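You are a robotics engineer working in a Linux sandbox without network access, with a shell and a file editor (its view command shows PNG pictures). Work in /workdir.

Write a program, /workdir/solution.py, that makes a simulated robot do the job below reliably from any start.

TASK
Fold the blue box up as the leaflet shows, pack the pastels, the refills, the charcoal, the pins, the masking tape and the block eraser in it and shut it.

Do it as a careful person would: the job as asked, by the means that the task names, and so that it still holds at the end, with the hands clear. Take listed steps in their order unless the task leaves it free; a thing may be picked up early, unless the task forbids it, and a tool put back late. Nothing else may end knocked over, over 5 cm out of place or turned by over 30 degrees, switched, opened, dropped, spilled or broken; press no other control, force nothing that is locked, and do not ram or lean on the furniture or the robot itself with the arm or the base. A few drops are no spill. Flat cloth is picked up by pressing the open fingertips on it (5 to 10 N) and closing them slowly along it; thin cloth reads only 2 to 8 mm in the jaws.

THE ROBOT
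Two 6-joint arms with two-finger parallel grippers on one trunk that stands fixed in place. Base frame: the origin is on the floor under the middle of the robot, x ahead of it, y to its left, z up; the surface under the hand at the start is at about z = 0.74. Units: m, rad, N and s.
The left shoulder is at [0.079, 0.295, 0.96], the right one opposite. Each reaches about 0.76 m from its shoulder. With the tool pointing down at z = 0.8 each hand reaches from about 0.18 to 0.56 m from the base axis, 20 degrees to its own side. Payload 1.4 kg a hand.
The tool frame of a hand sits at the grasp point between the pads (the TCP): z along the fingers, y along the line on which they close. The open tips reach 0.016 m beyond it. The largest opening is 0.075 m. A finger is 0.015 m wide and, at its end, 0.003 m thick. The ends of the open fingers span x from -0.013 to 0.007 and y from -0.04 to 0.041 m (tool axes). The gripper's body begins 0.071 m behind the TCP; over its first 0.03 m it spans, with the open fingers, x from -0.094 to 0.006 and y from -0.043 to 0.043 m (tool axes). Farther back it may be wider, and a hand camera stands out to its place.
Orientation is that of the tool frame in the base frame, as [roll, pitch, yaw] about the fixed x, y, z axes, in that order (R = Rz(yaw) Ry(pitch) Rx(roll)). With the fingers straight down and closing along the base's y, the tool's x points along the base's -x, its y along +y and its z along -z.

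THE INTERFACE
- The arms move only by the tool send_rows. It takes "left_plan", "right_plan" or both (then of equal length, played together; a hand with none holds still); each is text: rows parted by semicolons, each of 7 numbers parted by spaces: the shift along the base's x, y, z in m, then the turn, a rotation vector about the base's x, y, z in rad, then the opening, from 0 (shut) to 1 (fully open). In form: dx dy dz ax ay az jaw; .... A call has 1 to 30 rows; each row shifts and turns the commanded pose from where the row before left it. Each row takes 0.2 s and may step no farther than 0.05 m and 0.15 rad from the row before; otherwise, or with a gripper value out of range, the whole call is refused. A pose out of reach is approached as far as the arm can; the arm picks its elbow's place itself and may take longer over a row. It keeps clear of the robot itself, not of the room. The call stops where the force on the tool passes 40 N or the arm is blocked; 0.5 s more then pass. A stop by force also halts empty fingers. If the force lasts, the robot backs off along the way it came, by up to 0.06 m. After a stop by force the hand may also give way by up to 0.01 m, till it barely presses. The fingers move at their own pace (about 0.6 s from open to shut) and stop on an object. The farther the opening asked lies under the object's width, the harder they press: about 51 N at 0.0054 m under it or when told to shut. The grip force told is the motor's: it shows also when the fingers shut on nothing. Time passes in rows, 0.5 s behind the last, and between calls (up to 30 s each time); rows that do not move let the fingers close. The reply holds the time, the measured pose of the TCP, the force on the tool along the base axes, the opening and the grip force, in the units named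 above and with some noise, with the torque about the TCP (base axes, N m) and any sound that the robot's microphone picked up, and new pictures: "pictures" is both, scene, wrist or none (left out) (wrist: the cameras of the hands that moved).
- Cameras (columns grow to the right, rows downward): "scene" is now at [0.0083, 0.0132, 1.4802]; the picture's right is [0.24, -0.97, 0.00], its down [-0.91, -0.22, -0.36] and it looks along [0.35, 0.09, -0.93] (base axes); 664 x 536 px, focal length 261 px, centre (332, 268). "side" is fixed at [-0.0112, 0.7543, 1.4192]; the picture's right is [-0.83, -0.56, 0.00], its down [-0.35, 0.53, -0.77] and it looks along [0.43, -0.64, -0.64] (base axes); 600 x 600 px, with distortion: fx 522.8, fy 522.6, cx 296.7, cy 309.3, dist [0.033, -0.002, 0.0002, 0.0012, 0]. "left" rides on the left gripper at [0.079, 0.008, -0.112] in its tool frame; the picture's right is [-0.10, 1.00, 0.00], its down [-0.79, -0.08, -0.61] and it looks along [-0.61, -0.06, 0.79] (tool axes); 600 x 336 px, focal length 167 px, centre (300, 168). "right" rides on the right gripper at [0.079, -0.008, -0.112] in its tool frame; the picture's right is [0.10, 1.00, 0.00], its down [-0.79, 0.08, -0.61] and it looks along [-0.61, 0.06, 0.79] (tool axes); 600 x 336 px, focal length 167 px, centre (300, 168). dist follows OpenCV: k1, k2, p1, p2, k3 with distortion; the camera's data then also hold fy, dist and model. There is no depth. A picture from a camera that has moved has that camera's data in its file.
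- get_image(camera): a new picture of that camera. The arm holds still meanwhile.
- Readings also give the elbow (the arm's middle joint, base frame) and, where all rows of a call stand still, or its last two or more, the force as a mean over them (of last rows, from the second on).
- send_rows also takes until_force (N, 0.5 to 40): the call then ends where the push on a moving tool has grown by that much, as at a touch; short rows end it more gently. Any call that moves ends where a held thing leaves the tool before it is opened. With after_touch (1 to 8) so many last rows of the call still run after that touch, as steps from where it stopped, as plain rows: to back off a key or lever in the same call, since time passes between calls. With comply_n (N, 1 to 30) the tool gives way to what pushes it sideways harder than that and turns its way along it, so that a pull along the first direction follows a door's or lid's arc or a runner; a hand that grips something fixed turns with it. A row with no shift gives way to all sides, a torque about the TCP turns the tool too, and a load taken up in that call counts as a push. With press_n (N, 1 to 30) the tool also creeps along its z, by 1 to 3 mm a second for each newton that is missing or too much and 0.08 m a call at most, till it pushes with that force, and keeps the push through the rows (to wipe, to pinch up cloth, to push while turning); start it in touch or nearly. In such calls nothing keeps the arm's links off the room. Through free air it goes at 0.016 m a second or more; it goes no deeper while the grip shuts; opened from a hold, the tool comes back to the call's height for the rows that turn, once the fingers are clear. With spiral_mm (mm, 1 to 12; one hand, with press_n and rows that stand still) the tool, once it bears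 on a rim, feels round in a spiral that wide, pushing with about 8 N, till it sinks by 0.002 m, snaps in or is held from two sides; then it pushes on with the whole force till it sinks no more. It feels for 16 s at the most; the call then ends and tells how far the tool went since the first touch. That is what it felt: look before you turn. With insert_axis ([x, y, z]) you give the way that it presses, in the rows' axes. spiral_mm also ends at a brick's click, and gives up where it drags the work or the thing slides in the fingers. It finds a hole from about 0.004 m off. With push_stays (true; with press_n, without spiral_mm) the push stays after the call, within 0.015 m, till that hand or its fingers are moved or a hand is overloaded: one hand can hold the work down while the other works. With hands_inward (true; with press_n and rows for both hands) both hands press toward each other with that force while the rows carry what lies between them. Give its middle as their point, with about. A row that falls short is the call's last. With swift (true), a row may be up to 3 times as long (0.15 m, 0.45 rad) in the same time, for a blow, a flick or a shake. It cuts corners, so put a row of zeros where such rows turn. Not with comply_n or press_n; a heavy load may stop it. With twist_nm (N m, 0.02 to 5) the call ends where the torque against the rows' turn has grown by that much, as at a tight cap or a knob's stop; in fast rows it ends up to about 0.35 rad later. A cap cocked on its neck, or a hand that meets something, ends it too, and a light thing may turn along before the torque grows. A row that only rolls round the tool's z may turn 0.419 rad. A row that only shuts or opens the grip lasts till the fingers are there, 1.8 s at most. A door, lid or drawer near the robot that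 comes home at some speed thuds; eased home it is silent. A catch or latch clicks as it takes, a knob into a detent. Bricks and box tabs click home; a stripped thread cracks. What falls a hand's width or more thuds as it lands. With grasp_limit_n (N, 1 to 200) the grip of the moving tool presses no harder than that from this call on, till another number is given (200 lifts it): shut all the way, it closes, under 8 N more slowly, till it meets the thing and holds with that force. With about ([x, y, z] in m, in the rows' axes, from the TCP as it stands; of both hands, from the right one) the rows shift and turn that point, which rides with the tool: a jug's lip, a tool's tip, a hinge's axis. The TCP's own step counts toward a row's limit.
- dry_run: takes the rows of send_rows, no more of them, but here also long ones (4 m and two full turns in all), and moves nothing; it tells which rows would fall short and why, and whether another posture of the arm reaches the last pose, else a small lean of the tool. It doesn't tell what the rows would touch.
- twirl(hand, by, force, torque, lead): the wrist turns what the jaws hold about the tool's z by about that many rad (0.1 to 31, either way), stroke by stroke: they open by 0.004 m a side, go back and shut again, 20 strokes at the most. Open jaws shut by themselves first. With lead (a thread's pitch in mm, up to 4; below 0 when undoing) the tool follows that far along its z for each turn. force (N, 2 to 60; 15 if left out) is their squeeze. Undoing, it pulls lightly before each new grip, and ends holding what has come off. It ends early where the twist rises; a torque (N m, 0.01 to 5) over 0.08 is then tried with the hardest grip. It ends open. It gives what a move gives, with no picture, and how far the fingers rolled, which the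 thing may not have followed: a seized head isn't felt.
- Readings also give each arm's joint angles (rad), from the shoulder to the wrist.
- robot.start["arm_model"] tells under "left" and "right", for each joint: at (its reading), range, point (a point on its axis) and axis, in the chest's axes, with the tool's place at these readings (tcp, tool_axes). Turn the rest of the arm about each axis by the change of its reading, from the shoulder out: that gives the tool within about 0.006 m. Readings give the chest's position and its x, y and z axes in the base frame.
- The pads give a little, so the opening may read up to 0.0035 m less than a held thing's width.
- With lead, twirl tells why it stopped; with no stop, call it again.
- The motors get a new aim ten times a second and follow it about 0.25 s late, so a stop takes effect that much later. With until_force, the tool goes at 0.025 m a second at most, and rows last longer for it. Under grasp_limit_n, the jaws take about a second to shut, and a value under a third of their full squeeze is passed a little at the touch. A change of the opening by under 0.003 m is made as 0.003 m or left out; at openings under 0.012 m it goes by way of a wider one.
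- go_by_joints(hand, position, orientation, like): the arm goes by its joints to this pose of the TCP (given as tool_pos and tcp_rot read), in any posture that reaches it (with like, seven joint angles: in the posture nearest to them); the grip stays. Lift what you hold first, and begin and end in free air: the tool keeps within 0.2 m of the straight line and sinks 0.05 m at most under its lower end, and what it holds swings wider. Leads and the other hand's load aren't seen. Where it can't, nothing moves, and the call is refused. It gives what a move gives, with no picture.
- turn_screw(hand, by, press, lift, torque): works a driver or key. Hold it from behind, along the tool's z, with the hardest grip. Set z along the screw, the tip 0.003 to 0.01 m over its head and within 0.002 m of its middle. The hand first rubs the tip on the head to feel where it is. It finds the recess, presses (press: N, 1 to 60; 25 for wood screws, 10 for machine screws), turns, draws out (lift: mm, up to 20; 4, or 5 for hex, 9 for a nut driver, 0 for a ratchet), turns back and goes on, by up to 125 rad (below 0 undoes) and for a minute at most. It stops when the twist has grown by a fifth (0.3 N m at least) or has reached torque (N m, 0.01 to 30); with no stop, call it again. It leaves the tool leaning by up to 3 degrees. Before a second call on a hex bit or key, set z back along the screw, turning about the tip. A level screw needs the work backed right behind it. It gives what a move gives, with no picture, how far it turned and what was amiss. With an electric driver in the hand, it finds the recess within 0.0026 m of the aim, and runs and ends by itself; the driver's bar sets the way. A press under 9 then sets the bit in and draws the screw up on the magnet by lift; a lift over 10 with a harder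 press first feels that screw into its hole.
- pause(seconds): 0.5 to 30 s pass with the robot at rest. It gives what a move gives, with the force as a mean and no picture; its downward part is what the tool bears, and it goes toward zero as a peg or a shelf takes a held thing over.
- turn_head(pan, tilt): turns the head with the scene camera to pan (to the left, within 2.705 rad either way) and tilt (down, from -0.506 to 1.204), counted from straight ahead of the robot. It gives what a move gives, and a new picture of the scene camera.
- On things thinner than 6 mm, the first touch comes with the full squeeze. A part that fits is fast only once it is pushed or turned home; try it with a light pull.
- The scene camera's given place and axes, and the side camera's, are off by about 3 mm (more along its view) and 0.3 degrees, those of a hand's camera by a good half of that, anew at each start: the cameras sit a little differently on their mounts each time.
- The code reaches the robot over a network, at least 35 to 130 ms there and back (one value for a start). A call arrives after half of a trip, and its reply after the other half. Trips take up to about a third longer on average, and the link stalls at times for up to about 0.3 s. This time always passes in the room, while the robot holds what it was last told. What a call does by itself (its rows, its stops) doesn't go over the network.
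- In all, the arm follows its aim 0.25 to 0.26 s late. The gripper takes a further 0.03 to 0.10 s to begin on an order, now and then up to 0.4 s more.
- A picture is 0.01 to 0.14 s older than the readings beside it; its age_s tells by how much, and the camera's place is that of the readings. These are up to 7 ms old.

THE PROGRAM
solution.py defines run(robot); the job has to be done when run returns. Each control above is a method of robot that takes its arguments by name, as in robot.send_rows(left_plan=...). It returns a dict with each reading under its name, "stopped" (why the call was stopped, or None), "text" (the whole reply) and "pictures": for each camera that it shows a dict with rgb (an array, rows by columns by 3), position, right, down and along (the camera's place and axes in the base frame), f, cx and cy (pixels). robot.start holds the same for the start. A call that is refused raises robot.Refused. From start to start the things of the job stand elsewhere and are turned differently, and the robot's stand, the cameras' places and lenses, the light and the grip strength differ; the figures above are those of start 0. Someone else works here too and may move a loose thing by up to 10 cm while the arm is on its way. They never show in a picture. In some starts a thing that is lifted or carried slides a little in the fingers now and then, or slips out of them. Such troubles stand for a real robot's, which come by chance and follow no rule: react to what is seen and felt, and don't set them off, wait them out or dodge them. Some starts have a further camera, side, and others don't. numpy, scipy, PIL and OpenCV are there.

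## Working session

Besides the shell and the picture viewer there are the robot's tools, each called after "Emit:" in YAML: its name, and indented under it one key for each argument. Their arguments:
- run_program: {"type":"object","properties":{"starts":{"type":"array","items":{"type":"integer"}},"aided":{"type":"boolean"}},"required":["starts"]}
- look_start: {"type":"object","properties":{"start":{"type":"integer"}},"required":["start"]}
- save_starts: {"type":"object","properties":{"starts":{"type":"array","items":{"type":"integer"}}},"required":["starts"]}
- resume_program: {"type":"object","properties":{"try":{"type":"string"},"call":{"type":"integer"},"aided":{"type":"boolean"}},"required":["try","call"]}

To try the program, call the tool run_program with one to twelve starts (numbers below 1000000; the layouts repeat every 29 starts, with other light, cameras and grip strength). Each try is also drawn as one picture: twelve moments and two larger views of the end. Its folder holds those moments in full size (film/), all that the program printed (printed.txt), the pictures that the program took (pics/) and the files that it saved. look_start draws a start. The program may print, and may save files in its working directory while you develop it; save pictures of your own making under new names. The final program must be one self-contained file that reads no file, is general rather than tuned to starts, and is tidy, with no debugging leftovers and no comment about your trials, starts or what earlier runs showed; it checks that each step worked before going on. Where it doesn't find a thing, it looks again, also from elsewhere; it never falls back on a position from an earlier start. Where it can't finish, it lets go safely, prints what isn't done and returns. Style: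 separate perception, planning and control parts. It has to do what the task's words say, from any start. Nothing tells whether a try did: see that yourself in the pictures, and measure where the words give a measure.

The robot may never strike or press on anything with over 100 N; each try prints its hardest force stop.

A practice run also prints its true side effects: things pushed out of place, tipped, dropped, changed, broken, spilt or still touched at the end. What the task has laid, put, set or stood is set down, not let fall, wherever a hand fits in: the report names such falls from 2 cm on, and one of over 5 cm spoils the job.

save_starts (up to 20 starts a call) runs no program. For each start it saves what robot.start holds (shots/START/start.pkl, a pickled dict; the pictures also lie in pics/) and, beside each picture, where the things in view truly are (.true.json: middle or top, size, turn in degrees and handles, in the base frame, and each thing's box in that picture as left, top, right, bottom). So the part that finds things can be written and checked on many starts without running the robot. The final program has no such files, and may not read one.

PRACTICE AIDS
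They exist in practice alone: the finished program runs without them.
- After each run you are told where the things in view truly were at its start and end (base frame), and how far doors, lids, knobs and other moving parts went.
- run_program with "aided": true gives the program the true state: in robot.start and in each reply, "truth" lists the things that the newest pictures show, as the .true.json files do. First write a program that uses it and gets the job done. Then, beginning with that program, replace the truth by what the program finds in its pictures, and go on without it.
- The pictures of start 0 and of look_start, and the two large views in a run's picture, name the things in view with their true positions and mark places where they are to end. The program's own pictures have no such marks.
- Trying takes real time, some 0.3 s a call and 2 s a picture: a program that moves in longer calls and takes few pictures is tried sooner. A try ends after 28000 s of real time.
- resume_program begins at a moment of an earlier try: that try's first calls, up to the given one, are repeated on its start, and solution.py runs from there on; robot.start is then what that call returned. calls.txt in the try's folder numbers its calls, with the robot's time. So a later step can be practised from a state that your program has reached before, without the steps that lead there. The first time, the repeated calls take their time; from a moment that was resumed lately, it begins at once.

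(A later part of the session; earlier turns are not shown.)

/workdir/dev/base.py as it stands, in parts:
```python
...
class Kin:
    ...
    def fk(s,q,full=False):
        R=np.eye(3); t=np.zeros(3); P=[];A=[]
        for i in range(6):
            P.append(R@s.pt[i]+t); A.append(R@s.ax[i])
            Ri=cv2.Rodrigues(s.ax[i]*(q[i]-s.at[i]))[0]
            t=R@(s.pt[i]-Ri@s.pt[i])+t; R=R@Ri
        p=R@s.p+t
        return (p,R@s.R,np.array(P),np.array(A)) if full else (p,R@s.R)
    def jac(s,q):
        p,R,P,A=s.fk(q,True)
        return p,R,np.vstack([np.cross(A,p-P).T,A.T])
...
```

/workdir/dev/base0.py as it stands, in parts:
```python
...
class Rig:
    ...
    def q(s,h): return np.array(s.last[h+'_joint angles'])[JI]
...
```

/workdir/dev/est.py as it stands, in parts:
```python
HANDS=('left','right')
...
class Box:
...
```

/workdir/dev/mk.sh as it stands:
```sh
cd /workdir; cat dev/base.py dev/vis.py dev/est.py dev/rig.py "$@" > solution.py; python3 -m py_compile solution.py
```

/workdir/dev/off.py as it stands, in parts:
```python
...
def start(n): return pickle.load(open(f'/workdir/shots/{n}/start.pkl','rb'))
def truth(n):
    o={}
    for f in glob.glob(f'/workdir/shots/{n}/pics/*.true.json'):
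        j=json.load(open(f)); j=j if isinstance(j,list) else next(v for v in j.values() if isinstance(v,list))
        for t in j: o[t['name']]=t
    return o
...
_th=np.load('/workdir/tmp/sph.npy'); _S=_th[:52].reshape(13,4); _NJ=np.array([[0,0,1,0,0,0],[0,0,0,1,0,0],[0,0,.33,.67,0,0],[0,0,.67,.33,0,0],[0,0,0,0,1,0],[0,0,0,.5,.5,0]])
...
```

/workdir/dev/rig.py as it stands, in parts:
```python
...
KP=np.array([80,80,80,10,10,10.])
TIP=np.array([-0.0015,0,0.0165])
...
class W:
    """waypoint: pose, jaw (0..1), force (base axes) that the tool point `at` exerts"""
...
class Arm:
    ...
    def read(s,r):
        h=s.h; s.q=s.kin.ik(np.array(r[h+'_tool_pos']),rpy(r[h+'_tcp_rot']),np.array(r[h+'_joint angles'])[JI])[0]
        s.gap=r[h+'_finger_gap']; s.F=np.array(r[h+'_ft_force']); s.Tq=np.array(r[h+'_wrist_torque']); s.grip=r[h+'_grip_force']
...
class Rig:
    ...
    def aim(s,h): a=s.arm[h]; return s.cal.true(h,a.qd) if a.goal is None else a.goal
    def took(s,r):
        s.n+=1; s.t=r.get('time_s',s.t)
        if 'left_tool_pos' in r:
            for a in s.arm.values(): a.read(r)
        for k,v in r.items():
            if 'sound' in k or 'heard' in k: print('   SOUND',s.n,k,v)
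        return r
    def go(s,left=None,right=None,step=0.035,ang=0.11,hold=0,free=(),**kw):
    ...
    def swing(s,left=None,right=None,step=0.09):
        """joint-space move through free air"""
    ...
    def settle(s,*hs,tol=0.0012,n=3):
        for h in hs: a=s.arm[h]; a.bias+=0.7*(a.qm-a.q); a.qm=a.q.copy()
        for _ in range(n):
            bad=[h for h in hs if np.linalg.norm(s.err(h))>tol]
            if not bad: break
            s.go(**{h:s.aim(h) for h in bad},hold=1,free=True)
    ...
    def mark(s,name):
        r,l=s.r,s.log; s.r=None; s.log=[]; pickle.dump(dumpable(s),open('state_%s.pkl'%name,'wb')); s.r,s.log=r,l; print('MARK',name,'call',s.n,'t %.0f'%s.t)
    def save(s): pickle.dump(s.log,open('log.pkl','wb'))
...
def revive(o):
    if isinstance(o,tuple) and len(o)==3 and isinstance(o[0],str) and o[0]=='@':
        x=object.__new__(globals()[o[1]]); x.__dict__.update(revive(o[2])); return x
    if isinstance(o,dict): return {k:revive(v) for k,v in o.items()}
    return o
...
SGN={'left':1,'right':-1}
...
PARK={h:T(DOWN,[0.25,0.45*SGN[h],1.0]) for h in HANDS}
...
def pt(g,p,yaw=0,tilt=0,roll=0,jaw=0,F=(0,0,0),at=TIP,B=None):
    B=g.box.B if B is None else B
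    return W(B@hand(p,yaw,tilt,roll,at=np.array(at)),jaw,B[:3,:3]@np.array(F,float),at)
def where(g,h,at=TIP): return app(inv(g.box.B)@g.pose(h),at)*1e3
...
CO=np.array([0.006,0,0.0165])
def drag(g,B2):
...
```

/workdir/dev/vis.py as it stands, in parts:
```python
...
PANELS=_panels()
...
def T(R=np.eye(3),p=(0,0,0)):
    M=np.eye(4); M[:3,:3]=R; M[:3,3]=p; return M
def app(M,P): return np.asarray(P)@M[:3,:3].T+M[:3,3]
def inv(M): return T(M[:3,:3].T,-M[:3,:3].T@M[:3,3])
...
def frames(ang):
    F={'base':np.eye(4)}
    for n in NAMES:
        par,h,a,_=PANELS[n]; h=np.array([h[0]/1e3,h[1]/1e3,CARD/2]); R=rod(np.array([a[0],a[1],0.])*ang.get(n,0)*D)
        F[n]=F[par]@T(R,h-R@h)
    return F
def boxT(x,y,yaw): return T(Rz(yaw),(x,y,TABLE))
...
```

```bash
cd /workdir; cat > tmp/t6.py <<'EOF'
exec(open('/workdir/dev/off.py').read())
g=revive(pickle.load(open('runs/017_start8/state_canon.pkl','rb'))); X=np.array(g.kp); np.set_printoptions(precision=2)
for r in X[6:30]: print(np.round(r[:6]*1e3,1),r[6:])
EOF
python3 tmp/t6.py
```

```text
[-4.   2.3 -5.3 13.2 -7.7  4.8] [ 0.44  0.8   2.45  1.58 -0.09 -0.17]
[-0.7  4.4 -4.  10.8 -8.  10. ] [ 0.57  0.83  2.3   1.37 -0.16 -0.14]
[ -1.9   1.6   5.6   7.5   7.  -10.8] [-0.13 -0.94 -0.5   0.   -0.02  0.02]
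[  0.8   1.4  -2.8  10.   10.5 -12.6] [-0.07  0.2   1.1   0.76 -0.02  0.03]
[ -2.3  -5.8  13.3 -14.7   6.4   0.2] [-0.07 -0.14  0.91  0.84 -0.01 -0.07]
[ -1.7   6.2   0.6 -13.2   4.4 -12.1] [-0.68 -0.62 -0.25  0.15  0.3  -0.05]
[ -2.5 -14.1  16.8  -5.5 -10.5 -11.3] [ 0.25  0.51 -0.53 -0.66 -0.11  0.06]
[  0.2  19.7  10.4 -12.3  12.1   2. ] [ 0.4  -7.05 -3.21  0.6  -0.18 -0.03]
[ -2.9  16.3  10.3 -25.7 -13.4 -12.3] [-0.54 -6.37 -2.54  0.96  0.27  0.01]
[ 5.2 -2.8 -3.3 14.6 -8.1 -3.1] [-0.42  0.69  0.22 -0.21  0.25 -0.04]
[-0.4  0.4 -7.6 13.1  6.  -2.4] [ 0.32  0.72  0.02 -0.39 -0.27  0.08]
[  3.4 -11.1   1.5  14.2  -8.8  -7.5] [ 0.07  0.86  0.72  0.04 -0.01  0.11]
[ -2.5   0.9 -10.   13.1   3.8  -4.1] [ 0.11  0.82  0.53 -0.14 -0.15  0.04]
[  1.4  -3.3   0.1 -11.8  -5.1   9.2] [ 0.2   0.3   1.63  1.18 -0.05 -0.02]
[  0.6  10.3  -8.3 -13.8   6.3  -6. ] [-0.34 -0.66 -0.46  0.04  0.13 -0.08]
[  1.4   2.9 -10.5   6.3  -4.3   7.9] [-0.12 -0.56 -0.23  0.13  0.1  -0.02]
[ 2.2  2.7  0.2 -9.7  7.4 -3.8] [-0.   -0.54 -0.03  0.29 -0.07  0.02]
[ 2.7  0.7 -6.4 14.1  8.7 10.6] [-0.45  0.46  2.09  1.43  0.17 -0.13]
[ 2.9 -6.  -1.3  6.2  2.7 -7.8] [-0.27  1.    0.78  0.07  0.07  0.06]
[  4.9  15.    8.2 -25.2  -5.8   8.2] [ 0.18 -6.54 -2.96  0.65 -0.19  0.08]
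[  1.1  21.2   1.7 -29.9   0.8  14. ] [ 0.26 -5.7  -3.17  0.3  -0.13 -0.03]
[ 0.7 -5.5 -2.9 16.1 -6.9  3.7] [-0.11  0.62  0.17 -0.2   0.15 -0.03]
[-0.5 -2.3 -2.4 10.1  8.  -3. ] [ 0.17  0.89  0.35 -0.23 -0.16  0.  ]
[-4.2 -1.6 -7.2 17.4 -6.4 -6.7] [-0.37  0.51 -0.17 -0.51  0.25 -0.01]
```

```bash
cd /workdir; cat > dev/mock.py <<'EOF'
# mock.py exp.py starts... : runs the plan with ideal arms, prints tight spots
exec(open('/workdir/dev/off.py').read())
import io,contextlib
PLAY=np.zeros(6); KP=KP*1e9; MOCK=True
def _grid(x,y,z): return np.array(np.meshgrid(x,y,z)).reshape(3,-1).T/1e3
HULL=np.r_[_grid(np.linspace(-94,6,5),np.linspace(-43,43,4),[-71,-101]),_grid([60,98],[-22,22],[-100,-135]),_grid([-79,-44,-9],[-35,0,35],[-130,-165])]
def hull_gap(G,box):
    P=app(inv(box.B)@G,HULL); F=frames(box.ang); best=(P[:,2].min()*1e3,'table')
    for n,(_,_,_,poly) in PANELS.items():
        Q=app(inv(F[n]),P)*1e3; lo=np.min(poly,0); hi=np.max(poly,0)
        d=np.linalg.norm(np.maximum(np.c_[lo-Q[:,:2],-Q[:,2]],np.c_[Q[:,:2]-hi,Q[:,2]-2.8]).clip(0),axis=1).min(); best=min(best,(d,n))
    return best
def balls_q(h,q,jaw):
    k=KIN[h]; p,R,P,_=k.fk(q,True); L=_S[:,:3].copy(); L[:4,1]+=37.5*jaw*np.array([1,-1,1,-1])
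    m=np.minimum(q-k.rng[:,0],k.rng[:,1]-q); m[2]=q[2]-0.55
    return np.r_[app(T(R,p),L/1e3),_NJ@P]*1e3,np.r_[_S[:,3],_th[52:58]],(m.min(),'j%d'%m.argmin()),T(R,p)
_row=Arm.row
def row(s,qd,jaw,load=np.zeros(6)): s.tr=getattr(s,'tr',[])+[(qd,jaw)]; return _row(s,qd,jaw,load)
Arm.row=row
def send(s,rows,hold=0,free=(),**kw):
    import traceback
    s.n+=1; n=max(len(r) for r in rows.values()); s.t+=0.2*(n+hold)+0.6
    fr=[f for f in traceback.extract_stack() if f.filename=='EXP']; loc='%s:%d'%(fr[-1].name,fr[-1].lineno) if fr else 'lib'
    for i in range(n):
        X={h:balls_q(h,*(s.arm[h].tr[i] if h in rows else (s.arm[h].q,s.arm[h].jaw))) for h in HANDS}; A,r=X['left'][:2]; B=X['right'][0]
        def note(k,v,lim,extra=''):
            if v<lim and v<TIGHT.get((loc,k),(9e9,))[0]: TIGHT[loc,k]=(v,extra)
        note('arms',(np.linalg.norm(A[:,None]-B,axis=2)-r-r[:,None]).min(),18)
        for h in rows:
            C=X[h][0]; note('body '+h[0],(np.linalg.norm(np.maximum(np.c_[C[:,0]-170,C[:,2]-868],0),axis=1)-r).min(),12); note('joint '+h[0],X[h][2][0]*100,4,X[h][2][1])
            if s.box: d,nm=hull_gap(X[h][3],s.box); note('hull '+h[0],d,6,nm)
    for h in rows: a=s.arm[h]; a.q=a.qd.copy(); a.gap=a.jaw*0.075; a.tr=[]
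    return True
Rig.send=send; Rig.see=lambda s,*a,**k:[]; Rig.mark=Rig.save=Rig.took=lambda *a,**k:None
def dbg(*a,**k): pass
class Fake:
    def __getattr__(s,k): return lambda *a,**k:{}
def begin(robot):
    g=Rig(robot); g.cal.mu[:]=0; g.swing(**{h:(PARK[h],1) for h in HANDS}); b=truth(robot.n)['blue box']; g.box=Box(*b['centre'][:2],b['yaw']*D); G[0]=g; return g
exec(compile('\n'.join(open(f).read() for f in sys.argv[1].split(',')),'EXP','exec'))
G=[0]
for n in map(int,sys.argv[2:]):
    TIGHT={}; r=Fake(); r.start=start(n); r.n=n; err=''
    with contextlib.redirect_stdout(io.StringIO()):
        try: run(r)
        except RuntimeError as e:
            import traceback; err=' FAIL %s @%s'%(e,['%s:%d'%(f.name,f.lineno) for f in traceback.extract_tb(e.__traceback__) if f.filename=='EXP'])
    print(n,'y%.0f t%.0f'%(truth(n)['blue box']['centre'][1]*1e3,G[0].t),'; '.join('%s %s %.0f%s'%(*k,v[0],v[1] and ' '+v[1]) for k,v in TIGHT.items()),err)
EOF
cat > dev/e14.py <<'EOF'
def run(robot):
    g=begin(robot)
    try:
        H=lambda z,f=0:pt(g,[50,55,z],-60,34,0,0,(0,0,-f),CO); at=np.array([0,0.0375,0.0165])
        F=lambda u,z,f=(0,0,0):pt(g,[u,-45,z],90,0,-6,1,f,at)
        g.swing(left=H(25),right=F(-149,25)); g.go(left=H(8),right=F(-149,6),hold=1); g.settle(*HANDS)
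        g.go(left=H(2.8,20),right=F(-149,0,(0,0,-5)),step=0.004,hold=1); dbg(g,'down',HANDS,['right']); z0=where(g,'right',at)[2]
        g.go(right=F(-143.4,z0,(9,0,-4)),step=0.004,hold=2); dbg(g,'push',['right'],['right']); r=-96.4-where(g,'right',at)[0]
        arc=lambda a,f,r=47:F(-96.4-r*np.cos(a*D),z0+r*np.sin(a*D),(f*np.cos(a*D)+1*np.sin(a*D),0,-f*np.sin(a*D)+1*np.cos(a*D)))
        for a in(10,25,45,60):
            g.go(right=[arc(a-7,7,r),arc(a,7 if a<40 else 4,r)],step=0.003); dbg(g,'arc%d'%a,['right'],['right'])
        at=np.array([0,-0.003,0.0165]); F=lambda u,z,f=(0,0,0):pt(g,[u,-45,z],90,20,-6,0,f,at+[0.006,0,0])
        g.go(right=[g.aim('right')@T(p=[0,0.02,0]),W(g.aim('right')@T(p=[0,0.02,-0.02]),1)]); dbg(g,'rel',[],['right']); g.go(right=[F(-160,55),F(-160,10),arc(15,0,36)])
        for top in(75,90,105,120,135,150,165):
            g.go(right=[arc(a,0,36) for a in range(30,top+1,15)],step=0.008,hold=1); dbg(g,'fold%d'%top,['right'],['right'])
            g.go(right=[arc(a,0,36) for a in range(top,14,-15)],step=0.02); dbg(g,'rel',[],['right'])
            if top in(90,165): g.took(robot.pause(seconds=25)); dbg(g,'wait',[],['right'])
    finally: g.save()
EOF
python3 dev/mock.py dev/e14.py 8 22 26
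```

```text
8 y-69 t61 run:13 body r -6 
22 y-14 t59 run:11 arms 17 
26 y-101 t61 run:13 body r -2 
```

```bash
cd /workdir; sed -i 's/^KP=.*/KP=np.array([400,400,300,35,20,10.])/' dev/rig.py; cat > dev/e13.py <<'EOF'
def ident(g):
    X=[]
    for yw,tl in((0,14),(50,25),(20,-5)):
        P=lambda z,f=(0,0,0):{h:pt(g,[-70,40+150*SGN[h],z],-yw*SGN[h],tl,0,0,f,CO*[np.sign(tl),1,1]) for h in HANDS}
        g.swing(**P(20)); g.go(**P(7),hold=1); g.go(**P(2.8,(0,0,-10)),step=0.004)
        for f in((0,0,-10),(0,0,-22),(7,0,-20),(-7,0,-20),(0,7,-20),(0,-7,-20),(0,0,-10)):
            g.go(**P(2.8,f),hold=2)
            for h in HANDS: a=g.arm[h]; p,R,J=a.kin.jac(a.q); X.append(np.r_[a.qc-a.q-a.bias,J.T@np.r_[a.F,np.cross(R@TIP,a.F)],J.T@np.r_[a.F,a.Tq],f,g.box.B[:3,:3].T@a.F,where(g,h,CO*[np.sign(tl),1,1])])
        g.go(**P(20))
    pickle.dump(np.array(X),open('kp.pkl','wb'))
EOF
sed -i 's/^        H=lambda z,f=0:pt(g,\[50,55,z\],-60,34/        ident(g); g.go(**{h:g.aim(h)@T(p=[0,0,-0.05]) for h in HANDS},hold=1); g.see(HANDS,"re",move=0.01,learn=False)\n        H=lambda z,f=0:pt(g,[55,60,z],-60,36/' dev/e14.py; python3 dev/mock.py dev/e13.py,dev/e14.py 22; rm -f kp.pkl; bash dev/mk.sh dev/e13.py dev/e14.py
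```

```text
22 y-14 t106  
```

Emit:
run_program:
  starts: [22]
  aided: true

```text
start 22: the program ran to its end; ended at 179 s after 101 calls; force stops 0; side effects: postbox is still touched; picture: runs/018_start22/film.png
truly, at the start (base frame, m): blue box middle [0.435, -0.014, 0.741], turned -5.0 degrees; pastels middle [0.509, 0.404, 0.753], turned -108.0 degrees; blue box inside top [0.435, -0.012, 0.743], turned -5.0 degrees; refills middle [0.446, -0.318, 0.753], turned -82.0 degrees; charcoal middle [0.588, 0.373, 0.753], turned -118.0 degrees; pins middle [0.531, -0.312, 0.753], turned -92.0 degrees; masking tape middle [0.667, 0.341, 0.754], turned -109.0 degrees; block eraser middle [0.616, -0.306, 0.753], turned -83.0 degrees; cork pad middle [0.531, -0.312, 0.742], turned -86.0 degrees; blue box lid flap middle [0.462, 0.263, 0.741], turned to 0.0 degrees (shut 90.0, open 0.0); rocker button middle [0.58, -0.43, 0.748], turned -90.0 degrees; square button middle [0.58, -0.485, 0.748], turned -90.0 degrees; blue box left lid wing middle [0.344, 0.189, 0.741], turned to 0.0 degrees (shut 90.0, open 0.0); blue box inner wall middle [0.421, -0.164, 0.741], turned to 0.0 degrees (shut 90.0, open 0.0); handset back shell middle [0.553, -0.64, 0.75], turned -90.0 degrees; blue box wall top middle [0.424, -0.138, 0.741], turned to -0.0 degrees (shut 90.0, open 0.0)
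truly, at the end (base frame, m): blue box middle [0.439, -0.017, 0.741], turned -5.0 degrees; pastels middle [0.509, 0.404, 0.753], turned -108.0 degrees; blue box inside top [0.439, -0.015, 0.743], turned -5.0 degrees; refills middle [0.446, -0.318, 0.753], turned -82.0 degrees; charcoal middle [0.588, 0.373, 0.753], turned -118.0 degrees; pins middle [0.531, -0.312, 0.753], turned -92.0 degrees; masking tape middle [0.667, 0.341, 0.754], turned -109.0 degrees; block eraser middle [0.616, -0.306, 0.753], turned -83.0 degrees; blue box left side middle [0.319, -0.007, 0.742], turned to 0.9 degrees (shut 90.0, open 0.0); blue box back wall middle [0.447, 0.081, 0.742], turned to 0.2 degrees (shut 90.0, open 0.0); blue box left front ear middle [0.311, -0.106, 0.742], turned to 0.0 degrees (shut 90.0, open 0.0); blue box right back ear middle [0.566, 0.07, 0.742], turned to 0.2 degrees (shut 90.0, open 0.0); blue box right side middle [0.559, -0.027, 0.742], turned to 0.2 degrees (shut 90.0, open 0.0); blue box lid middle [0.455, 0.173, 0.742], turned to -0.2 degrees (shut 90.0, open 0.0); blue box right lid wing middle [0.564, 0.167, 0.742], turned to -0.0 degrees (shut 90.0, open 0.0); blue box left back ear middle [0.327, 0.09, 0.742], turned to 0.1 degrees (shut 90.0, open 0.0)
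truly, parts that move: blue box lid flap turns from 90 (shut) to 0 (open) degrees: 0 at the start, 0 to 0.2 on the way, 0.2 at the end; blue box left lid wing turns from 90 (shut) to 0 (open) degrees: 0 at the start, 0 to 0.4 on the way, 0.4 at the end; blue box inner wall turns from 90 (shut) to 0 (open) degrees: 0 at the start, 0 to 0 on the way, -0 at the end; blue box wall top turns from 90 (shut) to 0 (open) degrees: -0 at the start, -0 to 1.2 on the way, 1.1 at the end; blue box lid turns from 90 (shut) to 0 (open) degrees: 0 at the start, -0.2 to 0.1 on the way, -0.2 at the end; blue box left front ear turns from 90 (shut) to 0 (open) degrees: -0 at the start, -0 to -0 on the way, 0 at the end; blue box front wall turns from 90 (shut) to 0 (open) degrees: -0 at the start, -0.2 to -0 on the way, -0 at the end; blue box back wall turns from 90 (shut) to 0 (open) degrees: -0 at the start, -0.1 to 0.2 on the way, 0.2 at the end
#4 blank 0.95 box 438.5 -15.1 -5.3  s347/349
#49 re box 438.2 -15.8 -5.4  l274/353 r272/352
#56 down |l 55,59,2.2 F-7,4,23 g0.0/42 |r -150,-44,0.3 -76,-44,7.8 F2,4,12 g74.5/0 |box 435,-14,741 y-5 t0 wall_top=1
#58 push |r -140,-46,1.4 -66,-45,10.1 F-6,-5,4 g74.9/1 |box 436,-14,741 y-5 t0 wall_top=1
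#60 arc10 |r -129,-43,9.8 -55,-42,20.4 F0,1,-4 g74.9/0 |box 437,-15,741 y-5 t0 left_side=1 wall_top=1
#62 arc25 |r -124,-41,19.0 -50,-39,30.4 F0,0,-4 g74.9/0 |box 437,-15,741 y-5 t0 left_side=1 wall_top=1
#64 arc45 |r -121,-43,30.8 -46,-42,40.5 F-1,0,-3 g74.9/0 |box 437,-15,741 y-5 t0 left_side=1 wall_top=1
#66 arc60 |r -114,-44,36.7 -40,-43,45.9 F-3,-5,1 g74.9/0 |box 437,-15,741 y-5 t0 left_side=1 wall_top=1
#68 rel |box 438,-16,741 y-5 t0 left_side=1
#71 fold75 |r -108,-36,38.3 F-4,-3,1 g0.0/38 |box 438,-16,741 y-5 t0 left_side=1
#73 rel |box 438,-16,741 y-5 t0 left_side=1
#75 fold90 |r -99,-38,38.5 F-5,-3,2 g0.0/39 |box 438,-16,741 y-5 t0 left_side=1
#77 rel |box 438,-16,741 y-5 t0 left_side=1
#79 wait |box 438,-16,741 y-5 t0 left_side=1
#81 fold105 |r -89,-37,36.9 F-3,-2,1 g0.0/38 |box 438,-16,741 y-5 t0 left_side=1 wall_top=1
#83 rel |box 438,-16,741 y-5 t0 left_side=1
#85 fold120 |r -80,-37,35.0 F0,-0,3 g0.0/38 |box 438,-16,741 y-5 t0 left_side=1 wall_top=1
#87 rel |box 438,-16,741 y-5 t0 left_side=1
#89 fold135 |r -72,-35,27.9 F-4,-3,2 g0.0/38 |box 438,-16,741 y-5 t0 left_side=1 wall_top=1
#91 rel |box 438,-16,741 y-5 t0 left_side=1
#93 fold150 |r -66,-36,22.4 F-4,-4,2 g0.0/38 |box 438,-16,741 y-5 t0 left_side=1 wall_top=1
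#95 rel |box 438,-16,741 y-5 t0 left_side=1
#97 fold165 |r -65,-37,10.8 F-4,-4,3 g0.0/38 |box 439,-16,741 y-5 t0 left_side=1 wall_top=1
#99 rel |box 439,-17,741 y-5 t0 left_side=1
#101 wait |box 439,-17,741 y-5 t0 left_side=1
```

```bash
cd /workdir; cat > tmp/t6.py <<'EOF'
exec(open('/workdir/dev/off.py').read())
X=pickle.load(open('runs/018_start22/kp.pkl','rb')); np.set_printoptions(precision=1)
for r in X[:14:2]: print(r[18:21],r[21:24],r[24:27],r[:6]*1e3)
X=X.reshape(3,7,2,-1); Y=(X-X.mean(1,keepdims=True)).reshape(42,-1)
for o in(6,12): print((Y[:,:6]*Y[:,o:o+6]).sum(0)/(Y[:,:6]**2).sum(0),[round(np.corrcoef(Y[:,j],Y[:,o+j])[0,1],2) for j in range(6)])
L=pickle.load(open('runs/018_start22/log.pkl','rb')); ims=[]
for r in L:
    if r['tag'] in('down','push','arc10'):
        ims.append(cv2.resize((255*(r['V'][0]['c']['rgb'][120:185,325:390,::-1]/255.)**0.6).astype(np.uint8),None,fx=6,fy=6,interpolation=cv2.INTER_CUBIC))
cv2.imwrite('tmp/a.png',np.hstack(ims))
EOF
python3 tmp/t6.py
```

```text
[  0.   0. -10.] [-2.  -0.1 12.1] [-73.5 192.8   0.8] [ 1.5 14.3 -4.1 -4.1  5.3 -5.8]
[  0.   0. -22.] [ 0.6 -0.1 20.6] [-74.  192.4  -0.1] [-0.8 20.7  4.1  0.2  6.  -7. ]
[  7.   0. -20.] [-6.4  0.4 16. ] [-72.4 193.6   0.8] [  1.8   9.4   9.4 -69.4  20.4  -6.4]
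[ -7.   0. -20.] [ 0.4  0.1 21.1] [-77.2 193.   -0.8] [ 2.  21.7 11.5 41.2 -6.7 -6.2]
[  0.   7. -20.] [-2.9 -5.8 19.9] [-73.5 195.3  -0.3] [ -0.3  18.    8.1   8.8  65.1 -33.9]
[  0.  -7. -20.] [-1.9  2.6 18.4] [-74.  190.3   0.3] [  3.3  15.9   6.9 -20.4 -47.9  30.1]
[  0.   0. -10.] [-1.9 -0.3 11.2] [-73.2 192.6   0.8] [  1.6  10.    3.9 -12.3   7.7  -1.1]
[ -93.  -307.2 -146.3  -19.5  -10.2   -4.8] [np.float64(-0.32), np.float64(-0.78), np.float64(-0.35), np.float64(-0.77), np.float64(-0.93), np.float64(-0.86)]
[ -87.4 -300.9 -142.9  -18.7  -11.    -8.2] [np.float64(-0.32), np.float64(-0.78), np.float64(-0.36), np.float64(-0.8), np.float64(-0.96), np.float64(-0.93)]
```

View /workdir/tmp/a.png

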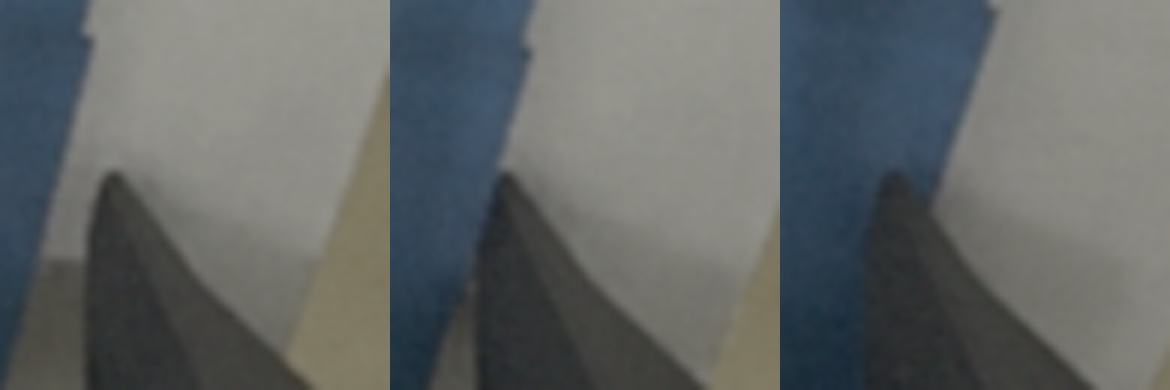

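```bash
cd /workdir; sed -i 's/^KP=.*/KP=np.array([200,350,250,19,10.5,9.])/' dev/rig.py; cat >> dev/rig.py <<'EOF'
def tru(g,name): return g.truth.get('blue box '+name,{}).get('now',-99) if hasattr(g,'truth') else 99
EOF
cat > dev/e14.py <<'EOF'
def run(robot):
    g=begin(robot)
    try:
        H=lambda z,f=0,fu=0:pt(g,[55,60,z],-60,36,0,0,(fu,0,-f),CO); at=np.array([0,0.0375,0.0165])
        F=lambda u,z,f=(0,0,0):pt(g,[u,-45,z],90,0,roll,1,f,at); roll=-6
        g.swing(left=H(25),right=F(-149,25)); g.go(left=H(8),hold=1); g.go(left=H(2.8,25),step=0.004)
        for fr,roll in((7,-4),(11,-4),(15,-4)):
            g.go(left=H(2.8,25),right=[F(-151,15),F(-151,6)],hold=1); g.settle('right')
            g.go(right=F(-151,0,(0,0,-4)),step=0.004,hold=1); z0=where(g,'right',at)[2]
            g.go(left=H(2.8,25,-fr/2),right=F(-143.4,z0,(fr,0,-4)),step=0.004,hold=2); dbg(g,'push%d'%fr,['right'],['right'])
            arc=lambda a,f,r=47:F(-96.4-r*np.cos(a*D),z0+r*np.sin(a*D),(f*np.cos(a*D)+1*np.sin(a*D),0,-f*np.sin(a*D)+1*np.cos(a*D)))
            g.go(right=[arc(2,fr),arc(10,fr)],step=0.002); dbg(g,'arc10',['right'],['right'])
            if tru(g,'left side')>4: break
        else: return
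        for a in(25,45,60):
            g.go(right=[arc(a-7,fr),arc(a,fr if a<40 else 5)],step=0.003); dbg(g,'arc%d'%a,['right'],['right'])
        at=np.array([0,-0.003,0.0165]); F=lambda u,z,f=(0,0,0):pt(g,[u,-45,z],90,20,-6,0,f,at+[0.006,0,0])
        g.go(left=H(2.8,20),right=[g.aim('right')@T(p=[0,0.02,0]),W(g.aim('right')@T(p=[0,0.02,-0.02]),1)]); dbg(g,'rel',[],['right'])
        if tru(g,'left side')<12: return
        g.go(right=[F(-160,55),F(-160,10),arc(15,0,36)])
        for top in(75,90,105,120,135,150,165):
            g.go(right=[arc(a,0,36) for a in range(30,top+1,15)],step=0.008,hold=1); dbg(g,'fold%d'%top,['right'],['right'])
            g.go(right=[arc(a,0,36) for a in range(top,14,-15)],step=0.02); dbg(g,'rel',[],['right'])
            if top in(90,165): g.took(robot.pause(seconds=25)); dbg(g,'wait',[],['right'])
    finally: g.save()
EOF
python3 dev/mock.py dev/e14.py 22; bash dev/mk.sh dev/e14.py
```

```text
22 y-14 t62  
```

Emit:
run_program:
  starts: [22]
  aided: true

```text
start 22: the program ran to its end; ended at 43 s after 40 calls; force stops 0; side effects: postbox is still touched; picture: runs/019_start22/film.png
truly, at the start (base frame, m): blue box middle [0.435, -0.014, 0.741], turned -5.0 degrees; pastels middle [0.509, 0.404, 0.753], turned -108.0 degrees; blue box inside top [0.435, -0.012, 0.743], turned -5.0 degrees; refills middle [0.446, -0.318, 0.753], turned -82.0 degrees; charcoal middle [0.588, 0.373, 0.753], turned -118.0 degrees; pins middle [0.531, -0.312, 0.753], turned -92.0 degrees; masking tape middle [0.667, 0.341, 0.754], turned -109.0 degrees; block eraser middle [0.616, -0.306, 0.753], turned -83.0 degrees; cork pad middle [0.531, -0.312, 0.742], turned -86.0 degrees; blue box lid flap middle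 [0.462, 0.263, 0.741], turned to 0.0 degrees (shut 90.0, open 0.0); rocker button middle [0.58, -0.43, 0.748], turned -90.0 degrees; square button middle [0.58, -0.485, 0.748], turned -90.0 degrees; blue box left lid wing middle [0.344, 0.189, 0.741], turned to 0.0 degrees (shut 90.0, open 0.0); blue box inner wall middle [0.421, -0.164, 0.741], turned to 0.0 degrees (shut 90.0, open 0.0); handset back shell middle [0.553, -0.64, 0.75], turned -90.0 degrees; blue box wall top middle [0.424, -0.138, 0.741], turned to -0.0 degrees (shut 90.0, open 0.0)
truly, at the end (base frame, m): blue box middle [0.442, -0.022, 0.741], turned -1.0 degrees; pastels middle [0.509, 0.404, 0.753], turned -108.0 degrees; blue box inside top [0.442, -0.02, 0.743], turned -1.0 degrees; refills middle [0.446, -0.318, 0.753], turned -82.0 degrees; charcoal middle [0.588, 0.373, 0.753], turned -118.0 degrees; pins middle [0.531, -0.312, 0.753], turned -92.0 degrees; masking tape middle [0.667, 0.341, 0.754], turned -109.0 degrees; block eraser middle [0.616, -0.306, 0.753], turned -83.0 degrees; blue box back wall middle [0.444, 0.076, 0.742], turned to 0.3 degrees (shut 90.0, open 0.0); blue box right back ear middle [0.564, 0.074, 0.742], turned to 0.2 degrees (shut 90.0, open 0.0); blue box left side middle [0.322, -0.02, 0.742], turned to 0.0 degrees (shut 90.0, open 0.0); blue box right side middle [0.562, -0.023, 0.742], turned to 0.2 degrees (shut 90.0, open 0.0); blue box left front ear middle [0.321, -0.12, 0.742], turned to -0.0 degrees (shut 90.0, open 0.0); blue box lid middle [0.445, 0.169, 0.742], turned to -0.3 degrees (shut 90.0, open 0.0); blue box right lid wing middle [0.555, 0.17, 0.742], turned to 0.0 degrees (shut 90.0, open 0.0); blue box left back ear middle [0.324, 0.078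, 0.742], turned to 0.1 degrees (shut 90.0, open 0.0)
truly, parts that move: blue box lid flap turns from 90 (shut) to 0 (open) degrees: 0 at the start, 0 to 0 on the way, 0 at the end; blue box left lid wing turns from 90 (shut) to 0 (open) degrees: 0 at the start, 0 to 0 on the way, 0 at the end; blue box inner wall turns from 90 (shut) to 0 (open) degrees: 0 at the start, 0 to 0 on the way, 0 at the end; blue box wall top turns from 90 (shut) to 0 (open) degrees: -0 at the start, -0 to -0 on the way, -0 at the end; blue box lid turns from 90 (shut) to 0 (open) degrees: 0 at the start, -0.3 to 0 on the way, -0.3 at the end; blue box left front ear turns from 90 (shut) to 0 (open) degrees: -0 at the start, -0 to -0 on the way, -0 at the end; blue box front wall turns from 90 (shut) to 0 (open) degrees: -0 at the start, -0 to 0.1 on the way, 0.1 at the end; blue box back wall turns from 90 (shut) to 0 (open) degrees: -0 at the start, -0 to 0.3 on the way, 0.3 at the end
#4 blank 0.95 box 438.8 -15.3 -5.3  s345/347
#23 push7 |r -140,-46,1.2 -65,-46,8.0 F-10,-4,4 g74.9/0 |box 436,-14,741 y-5 t0 
#25 arc10 |r -131,-47,10.6 -56,-46,19.4 F2,3,-3 g74.9/0 |box 437,-16,741 y-4 t0 
#30 push11 |r -131,-54,2.5 -56,-52,10.7 F-12,-7,2 g74.9/0 |box 441,-20,741 y-2 t0 left_side=1
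#32 arc10 |r -129,-55,10.3 -54,-53,19.2 F-7,-2,-7 g74.9/0 |box 442,-21,741 y-1 t0 left_side=9
#34 arc25 |r -98,-40,22.9 -25,-39,40.2 F-1,1,-3 g74.9/0 |box 442,-22,741 y-1 t0 
#36 arc45 |r -110,-43,33.7 -36,-41,44.6 F1,1,-4 g74.9/0 |box 442,-22,741 y-1 t0 
#38 arc60 |r -105,-42,40.2 -31,-41,49.6 F-4,-5,1 g74.9/0 |box 442,-22,741 y-1 t0 
#40 rel |box 442,-22,741 y-1 t0
```

```bash
cd /workdir; cat > dev/sk.py <<'EOF'
class Crease:
    """hinge point (mm, box frame), heading of the panel when flat, its length, the hand and its heading"""
    def __init__(s,name,p,out,L,h,yaw): s.name=name; s.p=np.array([*p,0.]); s.e=np.array([np.cos(out*D),np.sin(out*D),0]); s.L=L; s.h=h; s.yaw=yaw; s.k=np.sign(np.sin((out-yaw)*D))
def straddle(g,c,d,z,gap,roll,jaw,press=0,share=0):
    at=np.array([0,-c.k*(gap/2+3*(roll>0))/1e3,0.0165]); w=pt(g,c.p-c.e*(d+3*(roll>0)*np.cos(roll*D))+[0,0,z],c.yaw,0,c.k*roll,jaw,(0,0,-press),at)
    w.at=at+[0,c.k*gap*share/1e3,0]; return w
def inner(g,c):
    p=where(g,c.h,[0,-c.k*g.arm[c.h].gap/2,0.0165]); return -(p-c.p)@c.e,p[2]
def stroke(g,c,th,top):
    h=c.h; go=lambda w,**k:g.go(**{h:w},**k); reach=c.L*np.cos(th*D); d=min(18,74-8-reach); gap=min(75,d+reach+9)
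    go([straddle(g,c,d,12,gap,-2,gap/75),straddle(g,c,d,7,gap,-2,gap/75)],hold=1,grasp_limit_n=200); g.settle(h,n=2)
    go(straddle(g,c,d,2.8,gap,-2,gap/75,20,0.3),step=0.004)
    go(straddle(g,c,d,2.8,d+reach,-2,0,20,0.3),hold=4,grasp_limit_n=12); dbg(g,'pinch',[h],[h])
    if not MOCK: d,z=inner(g,c); gap=g.arm[h].gap*1e3
    else: z=2.8; gap=d+reach
    up=c.L*np.sin(th*D); path=[]
    for roll in np.arange(2,top+1,4):
        a=roll*D+np.arcsin(min((up+d*np.sin(roll*D))/c.L,0.75)); gap=d*np.cos(roll*D)+c.L*np.cos(a-roll*D)
        path.append(straddle(g,c,d,z,gap,roll,0,18))
    go(path,ang=0.08); dbg(g,'rolled',[h],[h])
    gap=g.arm[h].gap*1e3
    if not MOCK and gap<8: return True
    go(straddle(g,c,d,z+4,75,top,1),hold=2,grasp_limit_n=200); go(straddle(g,c,18,14,75,0,1)); dbg(g,'rest',[],[h])
MOCK=globals().get('MOCK',False)
EOF
cat > dev/e15.py <<'EOF'
def run(robot):
    g=begin(robot)
    try:
        drag(g,boxT(0.38,g.box.B[1,3],0)); g.mark('canon'); g.swing(left=PARK['left'])
        for c in(Crease('left side',(-96.4,-30),180,47,'right',90),Crease('right side',(96.4,-40),0,47,'right',90)):
            g.go(right=straddle(g,c,18,70,75,0,1)); th=0
            for i in range(4):
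                if stroke(g,c,th,34): break
                th=tru(g,c.name) if not MOCK else 20
            g.go(right=straddle(g,c,18,14,75,0,1),hold=2,grasp_limit_n=200); dbg(g,'end',[],['right']);g.go(right=straddle(g,c,18,70,75,0,1))
    finally: g.save()
EOF
python3 dev/mock.py dev/sk.py,dev/e15.py 22 8 5; bash dev/mk.sh dev/sk.py dev/e15.py
```

```text
22 y-14 t102 run:31 joint r -16 j2; <lambda>:10 joint r -8 j2; run:35 joint r -16 j2 
8 y-69 t104  
5 y-107 t103  
```

Emit:
run_program:
  starts: [5]
  aided: true

```text
start 5: the program ran to its end; ended at 152 s after 131 calls; force stops 0; side effects: none; picture: runs/020_start5/film.png
truly, at the start (base frame, m): blue box middle [0.441, -0.107, 0.741], turned 6.0 degrees; pastels middle [0.598, 0.316, 0.753], turned 93.0 degrees; blue box inside top [0.441, -0.105, 0.743], turned 6.0 degrees; refills middle [0.484, -0.518, 0.753], turned 32.0 degrees; charcoal middle [0.513, 0.318, 0.753], turned 83.0 degrees; pins middle [0.444, -0.443, 0.753], turned 22.0 degrees; masking tape middle [0.428, 0.32, 0.754], turned 92.0 degrees; block eraser middle [0.404, -0.368, 0.753], turned 31.0 degrees; cork pad middle [0.444, -0.443, 0.742], turned 28.0 degrees; felt pad middle [0.513, 0.318, 0.742], turned 89.0 degrees; square button middle [0.58, -0.585, 0.748], turned -90.0 degrees; rocker button middle [0.58, -0.53, 0.748], turned -90.0 degrees; blue box lid flap middle [0.413, 0.17, 0.741], turned to 0.0 degrees (shut 90.0, open 0.0); handset back shell middle [0.553, -0.74, 0.75], turned -90.0 degrees; big round button middle [0.63, -0.585, 0.748], turned -90.0 degrees; square button middle [0.63, -0.53, 0.748], turned -90.0 degrees
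truly, at the end (base frame, m): blue box middle [0.378, -0.098, 0.742], turned 1.0 degrees; pastels middle [0.598, 0.316, 0.753], turned 93.0 degrees; blue box inside top [0.378, -0.097, 0.743], turned 1.0 degrees; refills middle [0.484, -0.518, 0.753], turned 32.0 degrees; charcoal middle [0.513, 0.318, 0.753], turned 83.0 degrees; pins middle [0.444, -0.443, 0.753], turned 22.0 degrees; masking tape middle [0.428, 0.32, 0.754], turned 92.0 degrees; block eraser middle [0.404, -0.368, 0.753], turned 31.0 degrees; blue box right side middle [0.487, -0.097, 0.762], turned to 59.6 degrees (shut 90.0, open 0.0); blue box right front ear middle [0.488, -0.197, 0.762], turned to 0.0 degrees (shut 90.0, open 0.0); blue box front wall middle [0.38, -0.196, 0.742], turned to 0.5 degrees (shut 90.0, open 0.0); blue box right back ear middle [0.485, 0.001, 0.762], turned to 0.3 degrees (shut 90.0, open 0.0); blue box wall top middle [0.38, -0.223, 0.742], turned to 0.2 degrees (shut 90.0, open 0.0); blue box inner wall middle [0.38, -0.249, 0.742], turned to -0.0 degrees (shut 90.0, open 0.0); blue box back wall middle [0.377, -0.001, 0.742], turned to -0.0 degrees (shut 90.0, open 0.0); blue box left side middle [0.262, -0.1, 0.754], turned to 33.2 degrees (shut 90.0, open 0.0)
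truly, parts that move: blue box lid flap turns from 90 (shut) to 0 (open) degrees: 0 at the start, 0 to 0.1 on the way, 0.1 at the end; blue box left front ear turns from 90 (shut) to 0 (open) degrees: -0 at the start, -0 to 0.1 on the way, 0.1 at the end; blue box inner wall turns from 90 (shut) to 0 (open) degrees: 0 at the start, 0 to 0 on the way, -0 at the end; blue box wall top turns from 90 (shut) to 0 (open) degrees: -0 at the start, -0 to 0.2 on the way, 0.2 at the end; blue box front wall turns from 90 (shut) to 0 (open) degrees: -0 at the start, -0 to 0.8 on the way, 0.5 at the end; blue box left side turns from 90 (shut) to 0 (open) degrees: 0 at the start, 0 to 69.6 on the way, 33.2 at the end; blue box lid turns from 90 (shut) to 0 (open) degrees: 0 at the start, 0 to 0.1 on the way, 0 at the end; blue box back wall turns from 90 (shut) to 0 (open) degrees: -0 at the start, -0 to 0.1 on the way, -0 at the end
#4 blank 0.90 box 441.1 -104.6 6.0  s345/349
#22 drag box 400.8 -103.2 2.6  l267/343 r294/351
#31 drag box 393.4 -104.4 1.5  l269/344 r296/350
#40 drag box 386.9 -104.9 0.6  l260/344 r285/349
MARK canon call 40 t 41
#47 pinch |r -144,-27,-0.5 -82,-27,0.5 F-3,2,17 g61.9/15 |box 386,-107,741 y0 t0 
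#49 rolled |r -105,-27,14.4 -87,-26,2.7 F-0,-1,9 g22.1/0 |box 382,-107,741 y0 t0 
#52 rest |box 382,-107,742 y0 t0 
#58 pinch |r -149,-28,-0.6 -83,-28,0.3 F-4,1,19 g66.4/8 |box 382,-107,741 y0 t0 left_side=1
#60 rolled |r -130,-28,32.4 -84,-28,1.4 F1,1,20 g55.2/0 |box 383,-106,741 y0 t0 left_side=20
#63 rest |box 383,-106,742 y0 t0 left_side=20
#67 pinch |r -145,-30,-1.4 -82,-29,0.1 F-3,1,19 g63.0/9 |box 383,-106,741 y0 t0 left_side=20
#69 rolled |r -124,-29,28.6 -85,-29,2.1 F-4,-2,7 g47.0/0 |box 388,-105,741 y0 t0 left_side=66
#72 rest |box 392,-104,741 y1 t0 left_side=32
#78 pinch |r -133,-27,-0.7 -85,-26,0.4 F-1,1,18 g47.6/9 |box 391,-104,741 y1 t0 left_side=32
#80 rolled |r -118,-26,21.9 -88,-25,1.9 F-1,1,15 g36.4/8 |box 394,-103,741 y1 t0 left_side=70
#83 rest |box 394,-103,741 y1 t0 left_side=34
#85 end |box 394,-103,741 y1 t0 left_side=34
#93 pinch |r 77,-34,0.1 150,-34,-1.7 F6,1,18 g73.4/11 |box 394,-103,741 y1 t0 right_side=1 left_side=34
#95 rolled |r 77,-33,0.7 126,-33,33.5 F-1,1,16 g58.8/0 |box 390,-102,741 y1 t0 right_side=24 left_side=34
#98 rest |box 388,-102,741 y0 t0 right_side=24 left_side=34
#104 pinch |r 77,-37,0.3 139,-36,-1.6 F3,1,17 g62.4/7 |box 388,-102,741 y0 t0 right_side=25 left_side=34
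#106 rolled |r 80,-35,0.9 115,-35,24.3 F4,-2,8 g42.3/1 |box 375,-99,742 y-1 t0 right_side=62 left_side=34
#109 rest |box 371,-99,741 y-1 t0 right_side=32
#115 pinch |r 79,-38,0.3 120,-38,-2.1 F-6,-3,17 g40.6/5 |box 372,-99,742 y-1 t0 right_side=33 left_side=34
#117 rolled |r 78,-36,1.5 107,-36,20.1 F0,-0,16 g34.2/12 |box 372,-99,741 y-1 t0 right_side=74 left_side=34
#120 rest |box 372,-100,742 y0 t0 right_side=36 front_wall=1
#126 pinch |r 79,-36,0.5 118,-37,-1.9 F4,1,16 g38.9/3 |box 373,-99,742 y0 t0 right_side=41 left_side=33
#128 rolled |r 80,-37,1.5 83,-37,2.9 F-0,3,11 g2.8/11 |box 373,-100,742 y0 t0 right_side=119 left_side=33
#130 end |box 378,-98,742 y1 t0 right_side=60 left_side=33
```

```bash
cd /workdir; F=1 python3 dev/view.py 020 3 520 right 63 80 85 117 128 130
```

```text
/workdir/runs/020_start5 6
```

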